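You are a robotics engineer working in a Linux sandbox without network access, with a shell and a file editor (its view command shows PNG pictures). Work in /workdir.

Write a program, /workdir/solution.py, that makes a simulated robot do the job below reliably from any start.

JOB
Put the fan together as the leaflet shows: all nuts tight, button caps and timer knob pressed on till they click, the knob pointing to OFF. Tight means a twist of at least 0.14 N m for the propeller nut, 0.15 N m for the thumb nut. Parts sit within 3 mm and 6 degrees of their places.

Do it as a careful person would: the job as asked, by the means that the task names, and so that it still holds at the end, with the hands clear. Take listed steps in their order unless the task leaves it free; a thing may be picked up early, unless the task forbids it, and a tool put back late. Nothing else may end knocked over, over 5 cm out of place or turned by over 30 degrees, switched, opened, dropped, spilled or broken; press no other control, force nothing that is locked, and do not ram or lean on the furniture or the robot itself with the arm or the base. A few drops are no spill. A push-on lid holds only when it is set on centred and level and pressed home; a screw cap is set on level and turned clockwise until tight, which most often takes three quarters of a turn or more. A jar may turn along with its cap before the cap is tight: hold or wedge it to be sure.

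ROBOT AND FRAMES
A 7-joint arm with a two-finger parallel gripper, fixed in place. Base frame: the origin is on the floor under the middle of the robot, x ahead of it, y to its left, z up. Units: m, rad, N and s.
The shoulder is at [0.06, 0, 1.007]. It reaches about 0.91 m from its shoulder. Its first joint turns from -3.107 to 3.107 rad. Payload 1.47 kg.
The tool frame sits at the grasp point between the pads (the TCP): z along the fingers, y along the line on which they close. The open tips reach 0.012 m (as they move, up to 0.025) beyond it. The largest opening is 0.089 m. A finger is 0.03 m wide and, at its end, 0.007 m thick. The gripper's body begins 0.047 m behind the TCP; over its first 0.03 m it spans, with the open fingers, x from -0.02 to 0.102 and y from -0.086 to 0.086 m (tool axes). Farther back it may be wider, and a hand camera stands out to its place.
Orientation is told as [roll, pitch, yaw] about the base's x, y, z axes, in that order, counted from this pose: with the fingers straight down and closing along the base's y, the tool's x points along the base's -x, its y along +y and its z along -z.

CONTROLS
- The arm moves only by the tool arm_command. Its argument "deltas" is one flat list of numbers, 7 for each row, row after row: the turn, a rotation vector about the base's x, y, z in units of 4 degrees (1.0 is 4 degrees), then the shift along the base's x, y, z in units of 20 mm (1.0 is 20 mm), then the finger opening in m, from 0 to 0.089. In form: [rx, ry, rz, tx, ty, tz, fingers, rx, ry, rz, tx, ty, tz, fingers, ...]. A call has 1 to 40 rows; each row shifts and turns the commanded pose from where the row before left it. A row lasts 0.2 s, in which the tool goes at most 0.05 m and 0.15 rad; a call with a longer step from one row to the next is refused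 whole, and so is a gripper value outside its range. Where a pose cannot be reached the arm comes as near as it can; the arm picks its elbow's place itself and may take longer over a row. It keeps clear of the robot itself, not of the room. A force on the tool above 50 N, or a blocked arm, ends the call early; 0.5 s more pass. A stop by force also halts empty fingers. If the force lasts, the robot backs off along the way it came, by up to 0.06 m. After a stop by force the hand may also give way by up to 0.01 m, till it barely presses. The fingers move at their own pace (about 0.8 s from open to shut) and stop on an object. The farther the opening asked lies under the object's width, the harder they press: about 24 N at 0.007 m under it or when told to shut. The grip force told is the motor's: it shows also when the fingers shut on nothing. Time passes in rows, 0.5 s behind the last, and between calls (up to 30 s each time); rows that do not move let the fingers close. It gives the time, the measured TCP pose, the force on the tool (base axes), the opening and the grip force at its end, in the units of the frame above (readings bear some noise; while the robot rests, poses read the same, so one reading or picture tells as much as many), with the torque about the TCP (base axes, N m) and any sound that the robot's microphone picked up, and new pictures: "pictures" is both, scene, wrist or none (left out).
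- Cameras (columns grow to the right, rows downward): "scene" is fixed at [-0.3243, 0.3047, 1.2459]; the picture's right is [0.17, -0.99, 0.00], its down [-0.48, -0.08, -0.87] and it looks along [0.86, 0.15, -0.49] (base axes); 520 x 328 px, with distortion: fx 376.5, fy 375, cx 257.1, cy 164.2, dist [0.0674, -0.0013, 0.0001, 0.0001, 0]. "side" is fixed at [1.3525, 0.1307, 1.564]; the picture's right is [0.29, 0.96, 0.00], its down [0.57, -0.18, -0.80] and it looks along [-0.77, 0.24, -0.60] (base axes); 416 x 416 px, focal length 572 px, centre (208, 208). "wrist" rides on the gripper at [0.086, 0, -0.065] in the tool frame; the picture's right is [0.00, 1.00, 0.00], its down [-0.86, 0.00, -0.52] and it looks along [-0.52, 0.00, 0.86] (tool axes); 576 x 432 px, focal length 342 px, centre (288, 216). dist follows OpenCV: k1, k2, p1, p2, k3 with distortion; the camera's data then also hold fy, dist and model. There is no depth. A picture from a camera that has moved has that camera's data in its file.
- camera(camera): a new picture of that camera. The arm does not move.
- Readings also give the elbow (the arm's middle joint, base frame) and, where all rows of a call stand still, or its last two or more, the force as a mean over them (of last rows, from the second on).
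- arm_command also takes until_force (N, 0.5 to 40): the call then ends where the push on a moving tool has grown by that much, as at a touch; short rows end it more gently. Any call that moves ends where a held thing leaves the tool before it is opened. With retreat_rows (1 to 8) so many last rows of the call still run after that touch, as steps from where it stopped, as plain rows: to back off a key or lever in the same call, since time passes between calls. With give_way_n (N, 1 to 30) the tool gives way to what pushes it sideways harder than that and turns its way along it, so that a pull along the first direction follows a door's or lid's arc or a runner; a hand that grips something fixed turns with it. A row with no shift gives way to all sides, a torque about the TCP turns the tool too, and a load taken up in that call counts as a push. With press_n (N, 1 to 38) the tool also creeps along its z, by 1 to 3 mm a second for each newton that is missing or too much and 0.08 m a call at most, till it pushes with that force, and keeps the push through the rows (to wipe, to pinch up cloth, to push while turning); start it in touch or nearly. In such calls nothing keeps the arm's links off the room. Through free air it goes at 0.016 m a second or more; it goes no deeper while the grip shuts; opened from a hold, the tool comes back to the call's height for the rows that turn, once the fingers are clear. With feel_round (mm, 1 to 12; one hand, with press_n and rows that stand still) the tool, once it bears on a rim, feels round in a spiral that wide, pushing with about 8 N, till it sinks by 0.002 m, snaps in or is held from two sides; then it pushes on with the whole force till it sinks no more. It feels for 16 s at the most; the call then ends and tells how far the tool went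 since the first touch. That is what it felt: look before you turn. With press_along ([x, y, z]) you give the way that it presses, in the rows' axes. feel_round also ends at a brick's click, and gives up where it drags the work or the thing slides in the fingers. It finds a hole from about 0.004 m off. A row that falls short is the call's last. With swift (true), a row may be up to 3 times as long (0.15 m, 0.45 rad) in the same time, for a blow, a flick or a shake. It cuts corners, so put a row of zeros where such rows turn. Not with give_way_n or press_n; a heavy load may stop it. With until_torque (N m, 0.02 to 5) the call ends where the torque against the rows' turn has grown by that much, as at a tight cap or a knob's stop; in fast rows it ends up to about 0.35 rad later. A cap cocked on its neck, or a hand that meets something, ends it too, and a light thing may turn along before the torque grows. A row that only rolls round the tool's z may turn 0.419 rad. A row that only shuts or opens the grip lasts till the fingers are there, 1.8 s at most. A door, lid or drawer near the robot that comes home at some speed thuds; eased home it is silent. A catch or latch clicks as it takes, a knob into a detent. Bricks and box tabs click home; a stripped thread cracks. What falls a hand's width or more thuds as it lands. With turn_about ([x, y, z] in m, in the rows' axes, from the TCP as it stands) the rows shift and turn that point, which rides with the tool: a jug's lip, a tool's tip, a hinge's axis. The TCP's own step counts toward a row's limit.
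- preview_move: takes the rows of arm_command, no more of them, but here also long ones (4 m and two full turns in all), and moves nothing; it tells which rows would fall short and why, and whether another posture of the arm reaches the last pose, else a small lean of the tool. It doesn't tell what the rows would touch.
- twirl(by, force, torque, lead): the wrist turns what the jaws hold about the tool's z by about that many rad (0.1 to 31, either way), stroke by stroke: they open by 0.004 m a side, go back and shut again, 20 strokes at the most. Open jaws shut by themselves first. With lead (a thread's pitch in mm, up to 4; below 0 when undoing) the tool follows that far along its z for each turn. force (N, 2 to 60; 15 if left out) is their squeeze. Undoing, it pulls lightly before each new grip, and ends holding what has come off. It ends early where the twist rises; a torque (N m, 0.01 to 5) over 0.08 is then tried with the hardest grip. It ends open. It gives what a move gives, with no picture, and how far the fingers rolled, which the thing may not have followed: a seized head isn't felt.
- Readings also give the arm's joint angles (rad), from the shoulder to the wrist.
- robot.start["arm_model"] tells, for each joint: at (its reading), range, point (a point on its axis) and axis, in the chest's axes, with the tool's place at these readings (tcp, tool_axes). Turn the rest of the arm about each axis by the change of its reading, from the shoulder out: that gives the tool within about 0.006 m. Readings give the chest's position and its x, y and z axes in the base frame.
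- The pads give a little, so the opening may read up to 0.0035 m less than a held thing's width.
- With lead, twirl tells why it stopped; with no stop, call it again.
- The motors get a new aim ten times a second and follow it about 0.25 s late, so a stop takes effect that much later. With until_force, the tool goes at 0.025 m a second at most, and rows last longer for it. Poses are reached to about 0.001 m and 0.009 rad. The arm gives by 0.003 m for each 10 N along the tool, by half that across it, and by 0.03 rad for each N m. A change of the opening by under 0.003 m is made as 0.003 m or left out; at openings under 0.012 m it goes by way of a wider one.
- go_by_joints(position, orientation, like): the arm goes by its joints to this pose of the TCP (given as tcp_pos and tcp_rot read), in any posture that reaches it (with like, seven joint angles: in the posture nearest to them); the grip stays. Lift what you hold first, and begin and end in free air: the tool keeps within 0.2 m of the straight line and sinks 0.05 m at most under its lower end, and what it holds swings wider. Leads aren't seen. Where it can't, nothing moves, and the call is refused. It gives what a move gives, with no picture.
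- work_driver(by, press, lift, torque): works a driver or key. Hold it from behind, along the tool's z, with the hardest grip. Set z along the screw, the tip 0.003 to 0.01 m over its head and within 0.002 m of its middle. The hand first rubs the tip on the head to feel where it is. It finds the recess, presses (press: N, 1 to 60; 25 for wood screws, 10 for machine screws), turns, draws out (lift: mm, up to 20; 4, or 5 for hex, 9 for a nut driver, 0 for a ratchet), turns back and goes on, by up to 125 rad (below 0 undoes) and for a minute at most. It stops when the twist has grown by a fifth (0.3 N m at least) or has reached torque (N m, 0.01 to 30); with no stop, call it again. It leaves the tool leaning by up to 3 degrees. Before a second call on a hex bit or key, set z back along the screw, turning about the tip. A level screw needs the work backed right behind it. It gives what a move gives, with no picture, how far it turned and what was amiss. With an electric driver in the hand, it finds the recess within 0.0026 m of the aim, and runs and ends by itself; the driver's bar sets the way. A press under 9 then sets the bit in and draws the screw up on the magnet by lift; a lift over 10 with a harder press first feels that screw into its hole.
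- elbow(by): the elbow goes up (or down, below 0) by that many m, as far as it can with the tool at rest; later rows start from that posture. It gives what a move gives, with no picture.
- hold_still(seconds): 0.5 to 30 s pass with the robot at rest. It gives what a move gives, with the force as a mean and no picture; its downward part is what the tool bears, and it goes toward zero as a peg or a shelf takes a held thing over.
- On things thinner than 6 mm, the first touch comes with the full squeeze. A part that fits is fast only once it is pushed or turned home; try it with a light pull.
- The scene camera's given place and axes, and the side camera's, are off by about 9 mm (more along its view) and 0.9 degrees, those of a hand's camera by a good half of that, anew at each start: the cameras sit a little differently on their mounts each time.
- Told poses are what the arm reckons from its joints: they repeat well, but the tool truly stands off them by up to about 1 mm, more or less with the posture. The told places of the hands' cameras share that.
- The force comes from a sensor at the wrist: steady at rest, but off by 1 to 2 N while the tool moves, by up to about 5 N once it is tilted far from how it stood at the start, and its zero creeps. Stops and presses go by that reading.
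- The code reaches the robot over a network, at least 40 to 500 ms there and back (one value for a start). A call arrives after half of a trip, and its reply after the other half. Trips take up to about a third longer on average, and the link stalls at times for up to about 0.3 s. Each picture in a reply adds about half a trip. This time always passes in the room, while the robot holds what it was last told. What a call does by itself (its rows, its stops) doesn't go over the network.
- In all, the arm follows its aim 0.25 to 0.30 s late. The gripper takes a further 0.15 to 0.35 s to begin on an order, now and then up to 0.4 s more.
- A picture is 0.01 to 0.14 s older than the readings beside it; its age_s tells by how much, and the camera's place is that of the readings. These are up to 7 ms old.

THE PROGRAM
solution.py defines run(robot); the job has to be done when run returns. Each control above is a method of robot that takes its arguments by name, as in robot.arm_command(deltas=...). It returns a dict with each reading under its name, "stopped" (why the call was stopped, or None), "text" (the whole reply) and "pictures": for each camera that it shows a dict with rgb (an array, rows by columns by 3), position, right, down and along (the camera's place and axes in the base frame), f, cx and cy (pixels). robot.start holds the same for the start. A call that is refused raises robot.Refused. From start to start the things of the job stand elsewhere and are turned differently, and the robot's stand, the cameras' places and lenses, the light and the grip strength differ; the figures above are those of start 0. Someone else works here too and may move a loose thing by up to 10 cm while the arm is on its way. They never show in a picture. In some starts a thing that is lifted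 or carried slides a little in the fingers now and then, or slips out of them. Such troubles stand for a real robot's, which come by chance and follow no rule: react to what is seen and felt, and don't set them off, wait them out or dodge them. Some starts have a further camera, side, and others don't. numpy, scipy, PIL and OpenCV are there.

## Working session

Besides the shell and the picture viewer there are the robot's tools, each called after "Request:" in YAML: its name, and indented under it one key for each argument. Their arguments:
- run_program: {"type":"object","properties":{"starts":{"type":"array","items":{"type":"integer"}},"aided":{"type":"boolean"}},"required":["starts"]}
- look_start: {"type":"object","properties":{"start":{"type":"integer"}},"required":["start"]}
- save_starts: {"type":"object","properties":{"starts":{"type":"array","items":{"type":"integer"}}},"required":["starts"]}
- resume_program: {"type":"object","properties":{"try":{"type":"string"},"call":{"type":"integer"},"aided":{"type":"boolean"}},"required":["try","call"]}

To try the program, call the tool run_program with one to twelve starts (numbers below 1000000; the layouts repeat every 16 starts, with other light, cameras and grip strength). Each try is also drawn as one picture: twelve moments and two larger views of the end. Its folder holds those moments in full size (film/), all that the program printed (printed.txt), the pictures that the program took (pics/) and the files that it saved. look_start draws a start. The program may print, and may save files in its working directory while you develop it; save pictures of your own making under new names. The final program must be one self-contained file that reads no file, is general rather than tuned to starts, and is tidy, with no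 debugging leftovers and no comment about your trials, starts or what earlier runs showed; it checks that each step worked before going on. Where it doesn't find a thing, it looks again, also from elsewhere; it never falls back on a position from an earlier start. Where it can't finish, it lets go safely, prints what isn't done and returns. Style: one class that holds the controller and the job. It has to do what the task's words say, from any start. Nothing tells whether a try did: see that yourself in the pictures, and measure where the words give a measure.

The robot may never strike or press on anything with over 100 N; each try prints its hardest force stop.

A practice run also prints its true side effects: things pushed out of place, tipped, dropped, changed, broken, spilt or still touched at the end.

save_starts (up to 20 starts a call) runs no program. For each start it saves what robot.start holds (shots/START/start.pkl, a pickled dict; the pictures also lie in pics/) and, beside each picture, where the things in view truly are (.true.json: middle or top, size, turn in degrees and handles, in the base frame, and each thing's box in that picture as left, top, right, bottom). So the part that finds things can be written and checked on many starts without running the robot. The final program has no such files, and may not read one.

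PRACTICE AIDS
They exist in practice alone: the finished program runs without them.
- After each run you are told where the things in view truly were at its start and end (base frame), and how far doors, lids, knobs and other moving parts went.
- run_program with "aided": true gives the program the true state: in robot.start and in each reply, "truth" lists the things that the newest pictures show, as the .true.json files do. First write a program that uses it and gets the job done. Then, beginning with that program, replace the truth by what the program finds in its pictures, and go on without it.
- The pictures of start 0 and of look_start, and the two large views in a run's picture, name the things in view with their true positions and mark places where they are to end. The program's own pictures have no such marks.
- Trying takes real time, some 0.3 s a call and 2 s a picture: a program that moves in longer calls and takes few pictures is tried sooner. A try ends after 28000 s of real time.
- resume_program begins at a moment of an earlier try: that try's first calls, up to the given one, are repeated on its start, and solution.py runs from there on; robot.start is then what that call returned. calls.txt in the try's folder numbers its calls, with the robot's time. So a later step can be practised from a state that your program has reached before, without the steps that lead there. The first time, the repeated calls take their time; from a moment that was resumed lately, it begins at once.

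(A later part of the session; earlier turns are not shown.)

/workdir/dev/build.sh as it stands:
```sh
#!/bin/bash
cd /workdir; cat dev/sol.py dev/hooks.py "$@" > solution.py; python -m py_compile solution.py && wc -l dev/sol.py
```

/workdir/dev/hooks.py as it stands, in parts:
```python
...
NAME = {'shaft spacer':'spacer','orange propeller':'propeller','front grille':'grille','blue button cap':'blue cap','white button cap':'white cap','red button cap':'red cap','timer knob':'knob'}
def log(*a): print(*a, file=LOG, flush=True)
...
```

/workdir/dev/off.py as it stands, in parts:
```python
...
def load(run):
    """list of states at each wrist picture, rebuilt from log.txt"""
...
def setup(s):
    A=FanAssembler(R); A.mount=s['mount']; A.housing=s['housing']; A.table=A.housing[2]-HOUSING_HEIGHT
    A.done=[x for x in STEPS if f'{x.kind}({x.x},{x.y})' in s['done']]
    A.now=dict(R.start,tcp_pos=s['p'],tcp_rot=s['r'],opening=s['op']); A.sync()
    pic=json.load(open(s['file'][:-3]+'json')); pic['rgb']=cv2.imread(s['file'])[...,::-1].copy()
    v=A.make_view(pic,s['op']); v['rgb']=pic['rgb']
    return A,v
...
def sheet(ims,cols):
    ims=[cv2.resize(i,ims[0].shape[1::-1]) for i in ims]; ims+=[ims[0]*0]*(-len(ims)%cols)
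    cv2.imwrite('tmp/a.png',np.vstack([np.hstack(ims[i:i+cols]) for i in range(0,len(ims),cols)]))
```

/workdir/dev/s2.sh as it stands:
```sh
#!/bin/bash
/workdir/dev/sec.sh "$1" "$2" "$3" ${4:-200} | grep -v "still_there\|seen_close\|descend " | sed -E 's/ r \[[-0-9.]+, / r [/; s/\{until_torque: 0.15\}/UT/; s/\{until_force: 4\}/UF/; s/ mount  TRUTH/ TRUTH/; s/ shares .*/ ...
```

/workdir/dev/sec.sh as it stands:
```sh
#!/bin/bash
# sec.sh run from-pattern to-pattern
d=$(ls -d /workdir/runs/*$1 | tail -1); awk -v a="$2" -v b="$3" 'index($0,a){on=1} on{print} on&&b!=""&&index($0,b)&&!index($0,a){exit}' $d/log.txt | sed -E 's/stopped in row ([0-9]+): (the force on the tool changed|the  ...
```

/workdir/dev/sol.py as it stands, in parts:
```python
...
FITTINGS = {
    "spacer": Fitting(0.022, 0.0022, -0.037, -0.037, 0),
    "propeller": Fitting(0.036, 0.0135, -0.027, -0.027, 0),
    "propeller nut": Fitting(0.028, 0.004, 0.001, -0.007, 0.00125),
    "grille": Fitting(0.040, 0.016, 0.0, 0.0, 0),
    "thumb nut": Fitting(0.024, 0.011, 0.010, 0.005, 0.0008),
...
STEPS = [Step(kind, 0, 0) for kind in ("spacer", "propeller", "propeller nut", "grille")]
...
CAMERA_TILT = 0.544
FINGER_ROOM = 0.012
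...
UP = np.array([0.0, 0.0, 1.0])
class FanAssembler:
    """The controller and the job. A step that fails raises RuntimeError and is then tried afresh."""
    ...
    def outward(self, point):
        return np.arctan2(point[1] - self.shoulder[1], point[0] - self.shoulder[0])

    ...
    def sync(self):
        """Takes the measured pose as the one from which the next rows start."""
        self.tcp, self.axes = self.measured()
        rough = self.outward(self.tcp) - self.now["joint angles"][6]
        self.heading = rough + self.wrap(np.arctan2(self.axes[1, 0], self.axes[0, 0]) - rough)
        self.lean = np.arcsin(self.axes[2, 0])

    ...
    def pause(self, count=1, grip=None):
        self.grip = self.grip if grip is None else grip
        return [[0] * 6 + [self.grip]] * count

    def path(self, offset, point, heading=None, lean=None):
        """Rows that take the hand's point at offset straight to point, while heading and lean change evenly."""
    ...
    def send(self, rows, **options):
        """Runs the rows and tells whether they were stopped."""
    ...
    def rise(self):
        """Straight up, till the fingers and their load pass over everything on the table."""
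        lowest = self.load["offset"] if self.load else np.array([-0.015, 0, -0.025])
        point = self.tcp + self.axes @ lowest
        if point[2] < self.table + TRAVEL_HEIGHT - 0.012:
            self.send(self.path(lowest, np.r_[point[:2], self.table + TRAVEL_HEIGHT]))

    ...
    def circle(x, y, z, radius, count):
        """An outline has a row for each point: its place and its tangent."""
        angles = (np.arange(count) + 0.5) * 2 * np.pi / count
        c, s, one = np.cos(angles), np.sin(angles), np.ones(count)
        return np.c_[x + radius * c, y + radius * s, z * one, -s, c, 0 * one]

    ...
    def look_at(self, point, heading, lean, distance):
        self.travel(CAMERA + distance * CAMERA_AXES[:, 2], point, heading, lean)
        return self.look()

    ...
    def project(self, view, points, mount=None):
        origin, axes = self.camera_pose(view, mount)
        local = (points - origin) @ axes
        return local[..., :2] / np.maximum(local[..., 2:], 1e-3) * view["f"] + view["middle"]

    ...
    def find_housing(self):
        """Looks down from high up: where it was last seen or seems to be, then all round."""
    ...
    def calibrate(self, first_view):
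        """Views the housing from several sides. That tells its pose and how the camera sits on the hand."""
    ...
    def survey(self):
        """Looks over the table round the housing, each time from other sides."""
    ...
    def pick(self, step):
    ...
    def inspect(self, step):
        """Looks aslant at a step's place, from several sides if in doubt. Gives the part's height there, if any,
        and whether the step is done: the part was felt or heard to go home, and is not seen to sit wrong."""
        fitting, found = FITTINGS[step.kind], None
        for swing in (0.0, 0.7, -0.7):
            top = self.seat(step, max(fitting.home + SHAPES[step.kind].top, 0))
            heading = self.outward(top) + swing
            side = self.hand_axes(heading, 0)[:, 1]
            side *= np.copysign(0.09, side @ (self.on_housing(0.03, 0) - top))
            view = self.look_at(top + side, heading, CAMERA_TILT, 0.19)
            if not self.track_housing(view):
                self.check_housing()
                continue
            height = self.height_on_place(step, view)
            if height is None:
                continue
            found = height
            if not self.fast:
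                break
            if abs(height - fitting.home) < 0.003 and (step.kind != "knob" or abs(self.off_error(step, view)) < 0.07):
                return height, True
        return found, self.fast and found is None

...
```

```bash
cd /workdir; python dev/stat.py 032 | cut -c1-330; dev/s2.sh 032_start33 "<< pick  None {'kind': 'grille'" "<< do_step" 260;  dev/s2.sh 032_start63 "<< pick  None {'kind': 'knob'" "<< inspect" 260
```

```text
032_start33 unseen 0 feel  | 
032_start43 unseen 1 feel  | 
032_start49 unseen 1 feel propell:4 | propeller d[0.5, 1.4, -0.4] z-8.0 xy3.0 tilt4
032_start50 unseen 0 feel  | 
032_start52 unseen 0 feel white c:4 | thumb nut d[-1.8, -1.1, 0.0] z2.5 xy2.2 tilt0; white cap d[-2.9, 0.7, 0.0] z0.2 xy0.8 tilt7
032_start54 unseen 0 feel  | white cap d[1.3, 0.2, 0.0] z0.1 xy0.5 tilt6
032_start56 unseen 3 feel spacer:11 | 
032_start63 unseen 0 feel knob:7 | knob d[1.3, -0.0, -0.5] z-2.8 xy2.2 tilt1
<< pick  None {kind: grille, offset: [-0.0191, -0.0, -0.04], lean: 0.6, turn: -0.9034}
  #120 260.9 7  p [0.2796, 0.6604, 0.9277] r [0.599, -2.231] F [-0.1, -0.2, -0.4] T 0.0 op 0.0393 27.2  
!! measure_load the grille does not lie straight in the fingers
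  #122 263.4 7  p [0.5507, 0.6796, 0.9276] r [0.602, -2.197] F [-0.1, 0.1, -1.3] T -0.03 op 0.0393 27.1  
  #123 270.4 5 UF p [0.5502, 0.6801, 0.7876] r [0.609, -2.196] F [0.5, 0.3, 0.3] T 0.01 op 0.0393 27.5 STOP r5 the force on the tool changed
  #124 271.9 2  p [0.55, 0.6803, 0.7876] r [0.609, -2.196] F [0.0, -0.3, 0.4] T 0.0 op 0.0512 0.0  
>> inspect [grille(0,0)] t 271.9
  #125 274.0 3  p [0.5498, 0.6802, 0.9126] r [0.603, -2.192] F [0.0, 0.0, 0.4] T -0.01 op 0.0515 0.0  
  #126 276.9 7  p [0.3565, 0.5992, 0.9228] r [0.536, -1.894] F [-0.1, 0.0, 0.4] T -0.01 op 0.0515 0.2  
<< track_housing  True [0.2837, 0.665, 0.805, 0.0041] TRUTH [0.312, 0.665] z 0.74 yaw 0.0 tilt 0
<< height_on_place  None TRUTH [0.554, 0.686] z 0.74 yaw -1.0 tilt 0
  #128 279.4 7  p [0.3824, 0.6605, 0.9228] r [0.545, -1.196] F [0.2, 0.1, 0.2] T 0.03 op 0.0515 0.2  
<< track_housing  True [0.2842, 0.6647, 0.805, 0.0042] TRUTH [0.312, 0.665] z 0.74 yaw 0.0 tilt 0
<< height_on_place  None TRUTH [0.554, 0.686] z 0.74 yaw -1.0 tilt 0
  #130 282.8 12  p [0.2968, 0.567, 0.9231] r [0.548, -2.594] F [-0.3, 0.2, 0.1] T -0.04 op 0.0515 0.0  
<< track_housing  True [0.2841, 0.6648, 0.805, 0.004] TRUTH [0.312, 0.665] z 0.74 yaw 0.0 tilt 0
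<< height_on_place  None TRUTH [0.554, 0.686] z 0.74 yaw -1.0 tilt 0
<< inspect  [None, False] 
  #132 286.4 8  p [0.5488, 0.68, 0.9277] r [0.597, -2.198] F [-0.2, 0.1, 0.5] T -0.03 op 0.0515 0.1  
  #134 292.8 4 UF p [0.5494, 0.6812, 0.8193] r [0.602, -2.192] F [0.7, -0.1, 0.5] T 0.04 op 0.0512 0.0  
  #136 295.4 2 UF p [0.55, 0.6806, 0.784] r [0.597, -2.189] F [0.6, 0.1, 0.2] T 0.03 op 0.0515 0.2  
  #137 297.5 2  p [0.5499, 0.6806, 0.7836] r [0.595, -2.188] F [-0.9, -0.5, 1.9] T 0.03 op 0.0393 24.8  
  #138 299.0 4  p [0.5497, 0.6805, 0.9271] r [0.591, -2.189] F [-0.1, 0.3, -1.2] T -0.04 op 0.0393 24.8  
<< pick  None {kind: grille, offset: [-0.0189, 0.0, -0.0404], lean: 0.6, turn: -0.9676}
  #139 301.2 7  p [0.2804, 0.6588, 0.9286] r [0.599, -2.168] F [-0.1, -0.3, -0.8] T 0.01 op 0.0393 24.9  
<< measure_load  None {kind: grille, offset: [-0.0192, -0.0003, -0.0411], lean: 0.5967, turn: -0.9696} foot [0.2847, 0.6648, 0.8838] yaw 0.2 TRUTH [0.285, 0.664] z 0.884 yaw 0.0 tilt 0
  #141 304.6 3 UF p [0.2806, 0.659, 0.8751] r [0.599, -2.168] F [0.3, 0.0, -0.5] T 0.0 op 0.0393 25.0  
  #142 306.9 2 UF p [0.2799, 0.6594, 0.8501] r [0.594, -2.166] F [0.9, -0.2, 0.1] T 0.07 op 0.0393 24.8 STOP r2 the force on the tool changed
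  #143 308.4 2  p [0.2788, 0.6594, 0.8502] r [0.594, -2.166] F [0.0, 0.4, 0.5] T -0.03 op 0.0515 0.2  
>> inspect [grille(0,0)] t 308.4
  #144 309.6 2  p [0.2789, 0.6584, 0.9144] r [0.594, -2.166] F [0.4, 0.3, 0.5] T 0.0 op 0.0515 0.2  
  #145 311.1 4  p [0.356, 0.5974, 0.9232] r [0.546, -1.895] F [0.5, -0.3, 0.7] T 0.04 op 0.0515 0.0  
<< track_housing  True [0.284, 0.6648, 0.805, 0.0055] TRUTH [0.312, 0.665] z 0.74 yaw 0.0 tilt 0
<< height_on_place  0.0007 TRUTH [0.284, 0.665] z 0.806 yaw 0.0 tilt 0
<< inspect  [0.0007, True] 
<< do_step  None 
<< pick  None {kind: knob, offset: [-0.0104, 0.0, -0.0322], lean: 0.36, turn: -0.7757}
  #403 1236.2 7  p [0.4507, 0.6679, 0.9179] r [0.368, -1.695] F [0.2, -0.5, -0.6] T -0.02 op 0.0323 27.5  
<< measure_load  None {kind: knob, offset: [-0.0091, -0.0, -0.0327], lean: 0.36, turn: -0.7757} foot [0.4512, 0.6712, 0.8841] yaw 38.4 TRUTH [0.451, 0.669] z 0.882 yaw 71.0 tilt 1
<< track_housing  True [0.333, 0.6213, 0.8048, -0.029] TRUTH [0.361, 0.618] z 0.74 yaw -1.0 tilt 0
  #405 1240.4 3 UF p [0.45, 0.6665, 0.8648] r [0.358, -1.704] F [0.3, -0.5, -0.7] T -0.01 op 0.0323 27.2  
  #406 1242.6 2 UF p [0.4507, 0.6676, 0.8466] r [0.358, -1.695] F [-0.1, -0.4, 0.1] T -0.03 op 0.0323 27.4 STOP r2 the force on the tool changed
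  #407 1246.0 12 {press_n: 8} p [0.4509, 0.6678, 0.8464] r [0.365, -1.695] F [-0.3, -1.9, 8.3] T -0.03 op 0.0323 28.3  
  #408 1252.9 12 {press_n: 10, feel_round: 4} p [0.4506, 0.6661, 0.8467] r [0.382, -1.691] F [0.4, -1.7, 0.4] T -0.03 op 0.0323 27.8 STOP stopped in row 12: it sank and bears again, or is held from  the tool went since the first touch: [-0.0001, -0.0015
  #409 1254.2 2  p [0.4504, 0.6659, 0.9171] r [0.38, -1.693] F [0.0, -0.8, -1.4] T -0.03 op 0.0323 27.5  
  #410 1256.7 7  p [0.498, 0.4295, 0.9176] r [0.361, -2.367] F [0.2, -0.4, -1.0] T -0.01 op 0.0323 27.1  
  #411 1264.0 5 UF p [0.498, 0.4302, 0.7764] r [0.361, -2.367] F [0.3, -1.0, -0.4] T 0.01 op 0.0323 27.8 STOP r5 the force on the tool changed
  #412 1265.7 2  p [0.498, 0.4302, 0.7764] r [0.361, -2.367] F [0.3, -0.7, -1.1] T 0.0 op 0.0451 0.0  
>> inspect [knob(0.116,0.052)] t 1265.7
  #413 1267.4 3  p [0.4984, 0.4297, 0.9132] r [0.361, -2.367] F [0.2, -0.7, -0.9] T 0.0 op 0.0451 0.0  
  #414 1270.3 9  p [0.3525, 0.6803, 0.9153] r [0.545, -2.096] F [0.2, -0.7, -1.0] T 0.0 op 0.0451 0.1  
<< track_housing  True [0.3329, 0.62, 0.8048, -0.0299] TRUTH [0.361, 0.618] z 0.74 yaw -1.0 tilt 0
<< height_on_place  None TRUTH [0.499, 0.431] z 0.74 yaw 33.0 tilt 0
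  #416 1273.4 7  p [0.3689, 0.6138, 0.9169] r [0.548, -1.398] F [0.3, -0.4, -0.9] T -0.02 op 0.0451 0.1  
<< track_housing  True [0.3333, 0.6201, 0.8048, -0.0324] TRUTH [0.361, 0.618] z 0.74 yaw -1.0 tilt 0
<< height_on_place  None TRUTH [0.499, 0.431] z 0.74 yaw 33.0 tilt 0
  #418 1277.7 12  p [0.4431, 0.5699, 0.9153] r [0.539, -2.8] F [0.0, -0.7, -1.0] T 0.01 op 0.0451 0.0  
<< track_housing  True [0.3335, 0.6203, 0.8048, -0.0262] TRUTH [0.361, 0.618] z 0.74 yaw -1.0 tilt 0
<< height_on_place  None TRUTH [0.499, 0.431] z 0.74 yaw 33.0 tilt 0
<< inspect  [None, False] 
```

```bash
cd /workdir; n=$(grep -n "left the tool" runs/032_start33/log.txt | head -1 | cut -d: -f1); sed -n "$((n-14)),$((n+8))p" runs/032_start33/log.txt | cut -c1-330; grep -n "heard" runs/032_start33/log.txt | cut -c1-50,150-330; grep -c . runs/032_start33/log.txt; dev/s2.sh 032_start49 ">> do_step \['propeller" "<< pick  None {'kind': 'propeller'" 230
```

```text
<< plan_grasp  [0.9825, 0.28] 
  #321 865.6 6  p [0.3531, 0.4383, 0.9236] r [0.0, 0.281, -2.164] F [0.1, 0.4, 0.5] T 0.0 op 0.0356 0.0  
  #322 picture
<< still_there [{'kind': 'thumb nut', 'pose': [0.3541, 0.4397, 0.7395, -0.0], 'score': 2.005}] True TRUTH [0.354, 0.439] z 0.74 yaw 80.0 tilt 0 shares [0.76, 0.92, 0.27, 1.0, 0.9]
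<< plan_grasp  [0.9814, 0.28] 
  #323 871.5 4 {'until_force': 4} p [0.3537, 0.4383, 0.8135] r [0.0, 0.281, -2.155] F [-0.2, 0.2, -0.1] T 0.0 op 0.0356 0.1  
<< descend  -0.0001 
  #324 picture
<< seen_close [{'kind': 'thumb nut', 'pose': [0.3543, 0.4394, 0.7395, -0.0], 'score': 2.005}] True TRUTH [0.354, 0.439] z 0.74 yaw 80.0 tilt 0 shares [0.92, 0.27, 1.0, 0.9, 0.79]
  #325 874.3 2 {'until_force': 4} p [0.3526, 0.4387, 0.7782] r [0.0, 0.281, -2.164] F [-0.3, 0.5, 0.5] T -0.01 op 0.0356 0.2  
<< descend  -0.0004 
  #326 876.5 2  p [0.3525, 0.4384, 0.7788] r [0.0, 0.281, -2.164] F [0.2, 0.2, 0.4] T 0.0 op 0.0231 24.7  
  #327 878.1 4  p [0.3524, 0.4384, 0.9237] r [0.0, 0.279, -2.164] F [-0.4, 0.6, 0.2] T -0.02 op 0.0231 24.1  
<< pick  None {'kind': 'thumb nut', 'offset': [-0.0091, -0.0, -0.0383], 'lean': 0.28, 'turn': -0.9814}
  #328 879.8 11  p [0.298, 0.5535, 0.9225] r [0.002, 0.276, -1.7] F [-0.4, 0.0, -0.4] T -0.01 op 0.0152 0.1 STOP stopped in row 4: the held thing left the tool; the commande heard: thud
  #329 881.4 2  p [0.298, 0.5535, 0.9228] r [0.002, 0.278, -1.702] F [-0.3, 0.5, -0.1] T 0.0 op 0.0363 0.1  
>> inspect ['thumb nut(-0.071,0.071)'] t 881.4
  #330 883.9 5  p [0.2927, 0.6795, 0.9232] r [0.002, 0.548, -1.777] F [-0.4, 0.4, 0.1] T -0.04 op 0.0363 0.1  
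  #331 picture
<< track_housing  True [0.2833, 0.6652, 0.805, 0.0044] mount  TRUTH [0.312, 0.665] z 0.74 yaw 0.0 tilt 0 shares [1.0, 0.9, 0.79, 0.68, 0.68]
<< height_on_place  None TRUTH [0.213, 0.593] z 0.81 yaw -29.0 tilt 0 shares [0.21, 0.16, 0.12, 0.1, 0.13]
  #332 886.4 7  p [0.3093, 0.7426, 0.9209] r [-0.005, 0.54, -1.071] F [-0.3, 0.4, -0.4] T 0.02 op 0.0363 0.1  
  #333 picture
551:  #328 879.8 11  p [0.298, 0.5535, 0.9225] r [ left the tool; the commande heard: thud
845
>> do_step [propeller(0,0)] t 74.6
  #46 76.2 1  p [0.3562, 0.598, 0.9121] r [0.544, -1.897] F [-0.4, -0.6, 0.3] T -0.02 op 0.0344 0.0  
  #47 78.7 8  p [0.6329, 0.4841, 0.925] r [0.197, -2.437] F [0.4, -0.3, 0.7] T 0.01 op 0.0484 0.0  
  #49 84.7 4 UF p [0.6332, 0.4839, 0.8127] r [0.202, -2.445] F [0.4, -0.2, 0.5] T 0.0 op 0.0484 0.1  
  #51 87.2 2 UF p [0.6356, 0.4839, 0.7795] r [0.204, -2.445] F [0.6, -0.4, 0.3] T 0.01 op 0.0484 0.0  
  #52 88.7 2  p [0.6356, 0.4838, 0.7795] r [0.204, -2.437] F [0.5, -0.2, 0.4] T 0.01 op 0.0265 0.0  
  #53 90.0 1  p [0.6356, 0.4838, 0.7795] r [0.204, -2.437] F [0.6, -0.3, 0.4] T 0.01 op 0.0472 0.2  
  #54 91.5 3  p [0.6345, 0.4829, 0.9092] r [0.201, -2.437] F [0.7, -0.2, -0.7] T 0.01 op 0.0472 0.1  
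  #55 92.6 2  p [0.6352, 0.4838, 0.9243] r [0.204, -2.436] F [0.7, -0.5, 0.1] T 0.01 op 0.0476 0.1  
  #57 95.0 4  p [0.7176, 0.4934, 0.9263] r [0.513, -2.505] F [0.6, -0.5, 0.3] T 0.04 op 0.0472 0.1  
  #59 100.8 4 UF p [0.7185, 0.4933, 0.8156] r [0.524, -2.494] F [0.7, -0.6, 0.6] T 0.05 op 0.0472 0.0  
  #61 103.3 2 UF p [0.7188, 0.4932, 0.781] r [0.515, -2.504] F [0.5, -0.4, 0.7] T 0.04 op 0.0472 0.0  
  #62 105.6 2  p [0.7189, 0.4933, 0.7818] r [0.517, -2.506] F [0.8, -0.7, 2.7] T 0.04 op 0.0344 16.9  
  #63 107.2 4  p [0.7189, 0.493, 0.8668] r [0.516, -2.505] F [0.5, -0.3, 0.6] T 0.03 op 0.0276 0.1 STOP stopped in row 3: the held thing left the tool; the commande 
  #64 108.5 1  p [0.719, 0.4929, 0.8667] r [0.516, -2.505] F [0.4, -0.4, 0.7] T 0.03 op 0.0476 0.1  
  #65 110.4 1  p [0.7187, 0.4933, 0.9109] r [0.516, -2.505] F [0.6, -0.5, 0.8] T 0.04 op 0.0476 0.0  
  #66 112.4 2  p [0.7185, 0.4932, 0.9259] r [0.52, -2.501] F [0.5, -0.5, 0.8] T 0.05 op 0.0476 0.0  
  #68 118.2 4 UF p [0.7192, 0.4988, 0.8153] r [0.52, -2.492] F [0.5, -0.5, 0.9] T 0.04 op 0.0476 0.1  
  #70 120.7 2 UF p [0.7191, 0.4993, 0.7822] r [0.52, -2.487] F [0.5, -0.5, 1.1] T 0.04 op 0.0476 0.1  
  #71 123.0 2  p [0.7191, 0.4992, 0.7819] r [0.52, -2.499] F [0.7, -0.9, 2.3] T 0.05 op 0.0344 16.8  
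  #72 124.2 4  p [0.7183, 0.499, 0.8628] r [0.522, -2.497] F [0.5, -0.5, 0.2] T 0.05 op 0.026 0.1 STOP stopped in row 3: the held thing left the tool; the commande 
  #73 125.5 1  p [0.7182, 0.4987, 0.8625] r [0.524, -2.498] F [0.4, -0.7, 0.7] T 0.05 op 0.048 0.0  
  #74 126.9 2  p [0.7182, 0.4989, 0.9128] r [0.524, -2.498] F [0.2, -0.5, 0.1] T 0.04 op 0.048 0.0  
  #75 128.0 2  p [0.7194, 0.4989, 0.9261] r [0.522, -2.489] F [0.4, -0.2, 0.7] T 0.03 op 0.048 0.0  
  #77 129.6 2  p [0.7167, 0.5019, 0.9259] r [0.599, -2.492] F [0.3, -0.4, 0.5] T 0.04 op 0.048 0.1  
  #78 134.9 4 UF p [0.7166, 0.502, 0.8154] r [0.597, -2.492] F [0.4, -0.4, 0.6] T 0.05 op 0.048 0.0  
  #80 137.5 2 UF p [0.7173, 0.5016, 0.7803] r [0.597, -2.492] F [0.6, -0.6, 0.5] T 0.07 op 0.048 0.1  
  #81 139.5 2  p [0.7171, 0.5017, 0.7819] r [0.599, -2.492] F [0.6, -0.6, 2.7] T 0.07 op 0.034 17.0  
  #82 141.9 4  p [0.7173, 0.5018, 0.9258] r [0.597, -2.492] F [0.5, -0.4, 0.3] T 0.05 op 0.0332 16.3  
<< pick  None {kind: propeller, offset: [-0.018, -0.0, -0.0398], lean: 0.6, turn: -0.6528}awk: warning: escape sequence `\[' treated as plain `['
```

```bash
cd /workdir; cat > tmp/v.py <<'EOF'
exec(open('dev/off.py').read())
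S=load('032_start33'); ims=[]
ns=[n for n in S if n>328][:9]
for n in ns:
    A,v=setup(S[n]); im=v['rgb'][...,::-1].copy(); p=A.project(v,np.array([0.186,0.541,0.752])); cv2.circle(im,tuple(p.astype(int)),30,(0,0,255),1); ims.append(im)
sheet([(255*(i/255)**0.7).astype(np.uint8) for i in ims[3:]],3)
EOF
python tmp/v.py; grep -n "^328\|^ *328" runs/032_start33/calls.txt | cut -c1-300
```

```text
328:328 879.8 s arm_command
```

View /workdir/tmp/a.png

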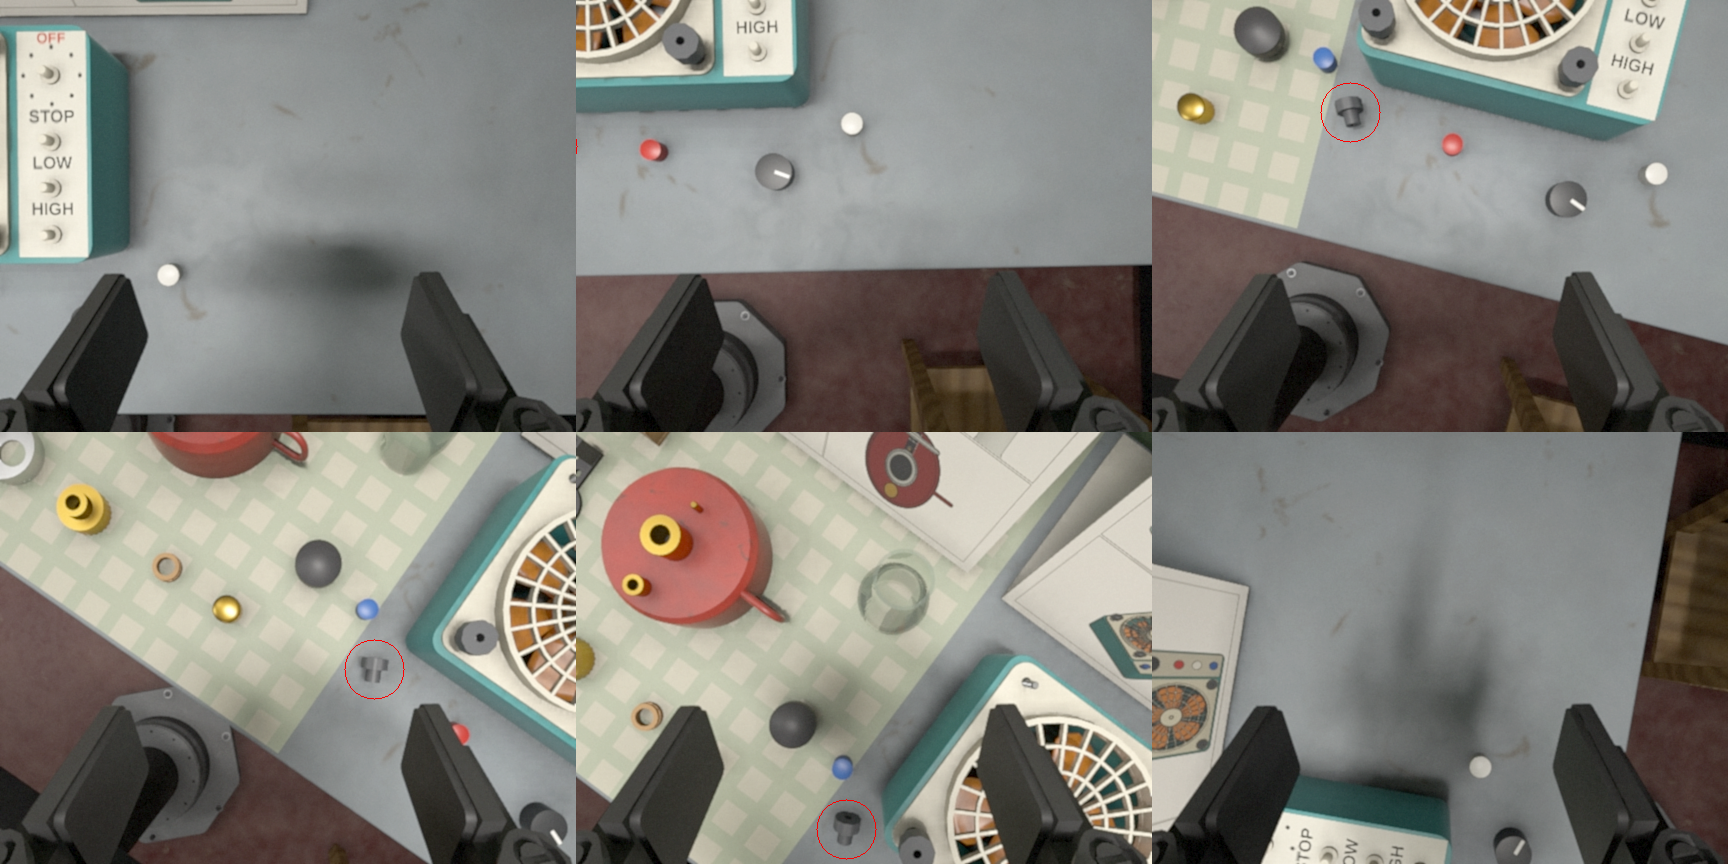

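```bash
cd /workdir; python - <<'EOF'
s=open('dev/sol.py').read()
def rep(a,b):
    global s
    assert s.count(a)==1,(s.count(a),a); s=s.replace(a,b)
rep('''            if not self.fast:
                break
''','''            if not self.fast and fitting.on > fitting.home:
                break
''')
open('dev/sol.py','w').write(s)
EOF
python - <<'EOF'
import json,glob
print(json.dumps(json.load(open(glob.glob('shots/0/pics/*wrist.true.json')[0]))[0] if isinstance(json.load(open(glob.glob('shots/0/pics/*wrist.true.json')[0])),list) else json.load(open(glob.glob('shots/0/pics/*wrist.true.json')[0])))[:700])
import pickle; TR=pickle.load(open('tmp/truth.pkl','rb'))
for t in list(TR.values())[0]: print(t)
EOF
cat > tmp/only.py <<'EOF'
def _only(self):
    self.calibrate(self.find_housing()); self.survey()
    h,v={0:(0.145,0.23),2:(0.145,0.08),3:(0.10,0.23),5:(0.10,0.08),6:(0.10,0.02),7:(0.04,0.23)}[SEED]
    log('CONFIG',h,v)
    for step in [STEPS[i] for i in (0,2,4,5,6,7,8,9,10,11)]:
        try: self.pick(step)
        except RuntimeError: continue
        L=self.load; p=L['source']['pose'][:3]; d=np.array([1.,0,0])*(1 if p[0]<self.housing[0] else -1)
        self.send(self.path(L['offset'],p+h*UP-d*v*0.75)+self.pause())
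        rows=[]
        for k in range(5):
            if k==1: self.grip=FITTINGS[step.kind].width+FINGER_ROOM
            r=self.path(L['offset'],p+h*UP-d*v*0.75+d*v*0.2*(k+1)); rows+=r
        self.send(rows+self.pause(4)); self.load=None
        T0=[t for t in self.robot.truth if NAME.get(t['name'],t['name'])==step.kind]
        self.sync(); self.look_at(p,self.outward(p),CAMERA_TILT,0.3)
        T=[t for t in self.robot.truth if NAME.get(t['name'],t['name'])==step.kind]
        if T:
            t=min(T,key=lambda t:np.linalg.norm(np.subtract(t['centre'][:2],p[:2]))); print(step.kind,'tilt',t['tilt'],'off',((np.array(t['centre'])-p)*1000).round().astype(int).tolist(),end='; ')
        else: print(step.kind,'gone',end='; ')
        self.things=[x for x in self.things]
    print('CONFIG',h,v)
    self.survey(); self.rise()
_run=run
def run(robot):
    global SEED
    import os; SEED=int(os.environ.get('X',0))
    tr=[t for t in robot.start['truth'] if t['name']=='orange propeller'][0]['centre']
    SEED={645:0,542:2,572:6,660:5}.get(round(tr[0]*1000),3 if tr[0]<0.66 else 7)
    _run(robot)
FanAssembler.assemble = _only
EOF
python - <<'EOF'
import pickle; TR=pickle.load(open('tmp/truth.pkl','rb'))
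print({int(r.split('start')[1])%16:[t['centre'][:2] for t in T if t['name']=='orange propeller'][0] for r,T in TR.items()})
EOF
```

```text
{"time_s": 0.0, "things": [{"name": "shaft spacer", "centre": [0.297, 0.386, 0.745], "size": [0.022, 0.022, 0.01], "yaw": 95.0, "tilt": 0, "foot_top_z": [0.74, 0.75], "box": [394, 86, 421, 112]}, {"name": "orange propeller", "centre": [0.645, 0.419, 0.75], "size": [0.134, 0.132, 0.02], "yaw": 39.0, "tilt": 0, "foot_top_z": [0.74, 0.76], "box": [339, 310, 412, 377]}, {"name": "front grille", "centre": [0.55, 0.613, 0.757], "size": [0.17, 0.17, 0.035], "yaw": 0.0, "tilt": 0, "foot_top_z": [0.74, 0.775], "box": [464, 249, 576, 342]}, {"name": "propeller nut", "centre": [0.393, 0.44, 0.748], "size": [0.028, 0.028, 0.016], "yaw": -11.0, "tilt": 0, "foot_top_z": [0.74, 0.755], "box": [426, 177, 45
{'name': 'shaft spacer', 'centre': [0.297, 0.386, 0.745], 'size': [0.022, 0.022, 0.01], 'yaw': 95.0, 'tilt': 0, 'foot_top_z': [0.74, 0.75]}
{'name': 'orange propeller', 'centre': [0.645, 0.419, 0.75], 'size': [0.134, 0.132, 0.02], 'yaw': 39.0, 'tilt': 0, 'foot_top_z': [0.74, 0.76]}
{'name': 'front grille', 'centre': [0.55, 0.613, 0.757], 'size': [0.17, 0.17, 0.035], 'yaw': 0.0, 'tilt': 0, 'foot_top_z': [0.74, 0.775]}
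{'name': 'propeller nut', 'centre': [0.393, 0.44, 0.748], 'size': [0.028, 0.028, 0.016], 'yaw': -11.0, 'tilt': 0, 'foot_top_z': [0.74, 0.755]}
{'name': 'thumb nut', 'centre': [0.141, 0.346, 0.751], 'size': [0.025, 0.025, 0.022], 'yaw': -76.0, 'tilt': 0, 'foot_top_z': [0.74, 0.762]}
{'name': 'thumb nut', 'centre': [0.111, 0.423, 0.751], 'size': [0.025, 0.025, 0.022], 'yaw': -170.0, 'tilt': 0, 'foot_top_z': [0.74, 0.762]}
{'name': 'thumb nut', 'centre': [0.336, 0.437, 0.751], 'size': [0.025, 0.025, 0.022], 'yaw': 101.0, 'tilt': 0, 'foot_top_z': [0.74, 0.762]}
{'name': 'thumb nut', 'centre': [0.193, 0.384, 0.751], 'size': [0.025, 0.025, 0.022], 'yaw': 174.0, 'tilt': 0, 'foot_top_z': [0.74, 0.762]}
{'name': 'red button cap', 'centre': [0.257, 0.37, 0.747], 'size': [0.019, 0.019, 0.015], 'yaw': -173.0, 'tilt': 0, 'foot_top_z': [0.74, 0.755]}
{'name': 'white button cap', 'centre': [0.143, 0.483, 0.747], 'size': [0.019, 0.019, 0.015], 'yaw': 65.0, 'tilt': 0, 'foot_top_z': [0.74, 0.755]}
{'name': 'blue button cap', 'centre': [0.469, 0.465, 0.747], 'size': [0.019, 0.019, 0.015], 'yaw': 134.0, 'tilt': 0, 'foot_top_z': [0.74, 0.755]}
{'name': 'timer knob', 'centre': [0.438, 0.382, 0.749], 'size': [0.033, 0.033, 0.018], 'yaw': 83.0, 'tilt': 0, 'foot_top_z': [0.74, 0.758]}
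{'name': 'fan housing', 'centre': [0.313, 0.565, 0.781], 'size': [0.235, 0.18, 0.083], 'yaw': 0.0, 'tilt': 0, 'foot_top_z': [0.74, 0.823]}
{'name': 'glass chimney', 'centre': [0.095, 0.63, 0.802], 'size': [0.058, 0.058, 0.125], 'yaw': 0.0, 'tilt': 0, 'foot_top_z': [0.74, 0.865]}
{'name': 'leaflet', 'centre': [0.384, 0.795, 0.873], 'size': [0.42, 0.193, 0.265], 'yaw': 0.0, 'tilt': 0, 'foot_top_z': [0.74, 1.005]}
{'name': 'smoke cap', 'centre': [0.09, 0.49, 0.754], 'size': [0.042, 0.042, 0.028], 'yaw': 0.0, 'tilt': 0, 'foot_top_z': [0.74, 0.768]}
{'name': 'filler cap', 'centre': [0.045, 0.41, 0.748], 'size': [0.026, 0.026, 0.017], 'yaw': 0.0, 'tilt': 0, 'foot_top_z': [0.74, 0.757]}
{'name': 'cork seal', 'centre': [-0.025, 0.41, 0.744], 'size': [0.027, 0.027, 0.008], 'yaw': 0.0, 'tilt': 0, 'foot_top_z': [0.74, 0.748]}
{'name': 'burner collar', 'centre': [-0.115, 0.41, 0.753], 'size': [0.042, 0.042, 0.026], 'yaw': 0.0, 'tilt': 0, 'foot_top_z': [0.74, 0.766]}
{'name': 'lamp tank', 'centre': [-0.056, 0.56, 0.773], 'size': [0.173, 0.136, 0.066], 'yaw': 0.0, 'tilt': 0, 'foot_top_z': [0.74, 0.806]}
{0: [0.645, 0.419], 1: [0.638, 0.484], 2: [0.542, 0.419], 3: [0.633, 0.423], 4: [0.573, 0.472], 5: [0.66, 0.403], 6: [0.572, 0.403], 7: [0.63, 0.429], 8: [0.65, 0.478], 9: [0.501, 0.382], 10: [0.637, 0.418], 11: [0.672, 0.401], 12: [0.57, 0.441], 13: [0.535, 0.48], 14: [0.653, 0.356], 15: [0.628, 0.462]}
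```

```bash
cd /workdir; dev/build.sh tmp/only.py
```

```text
1037 dev/sol.py
```

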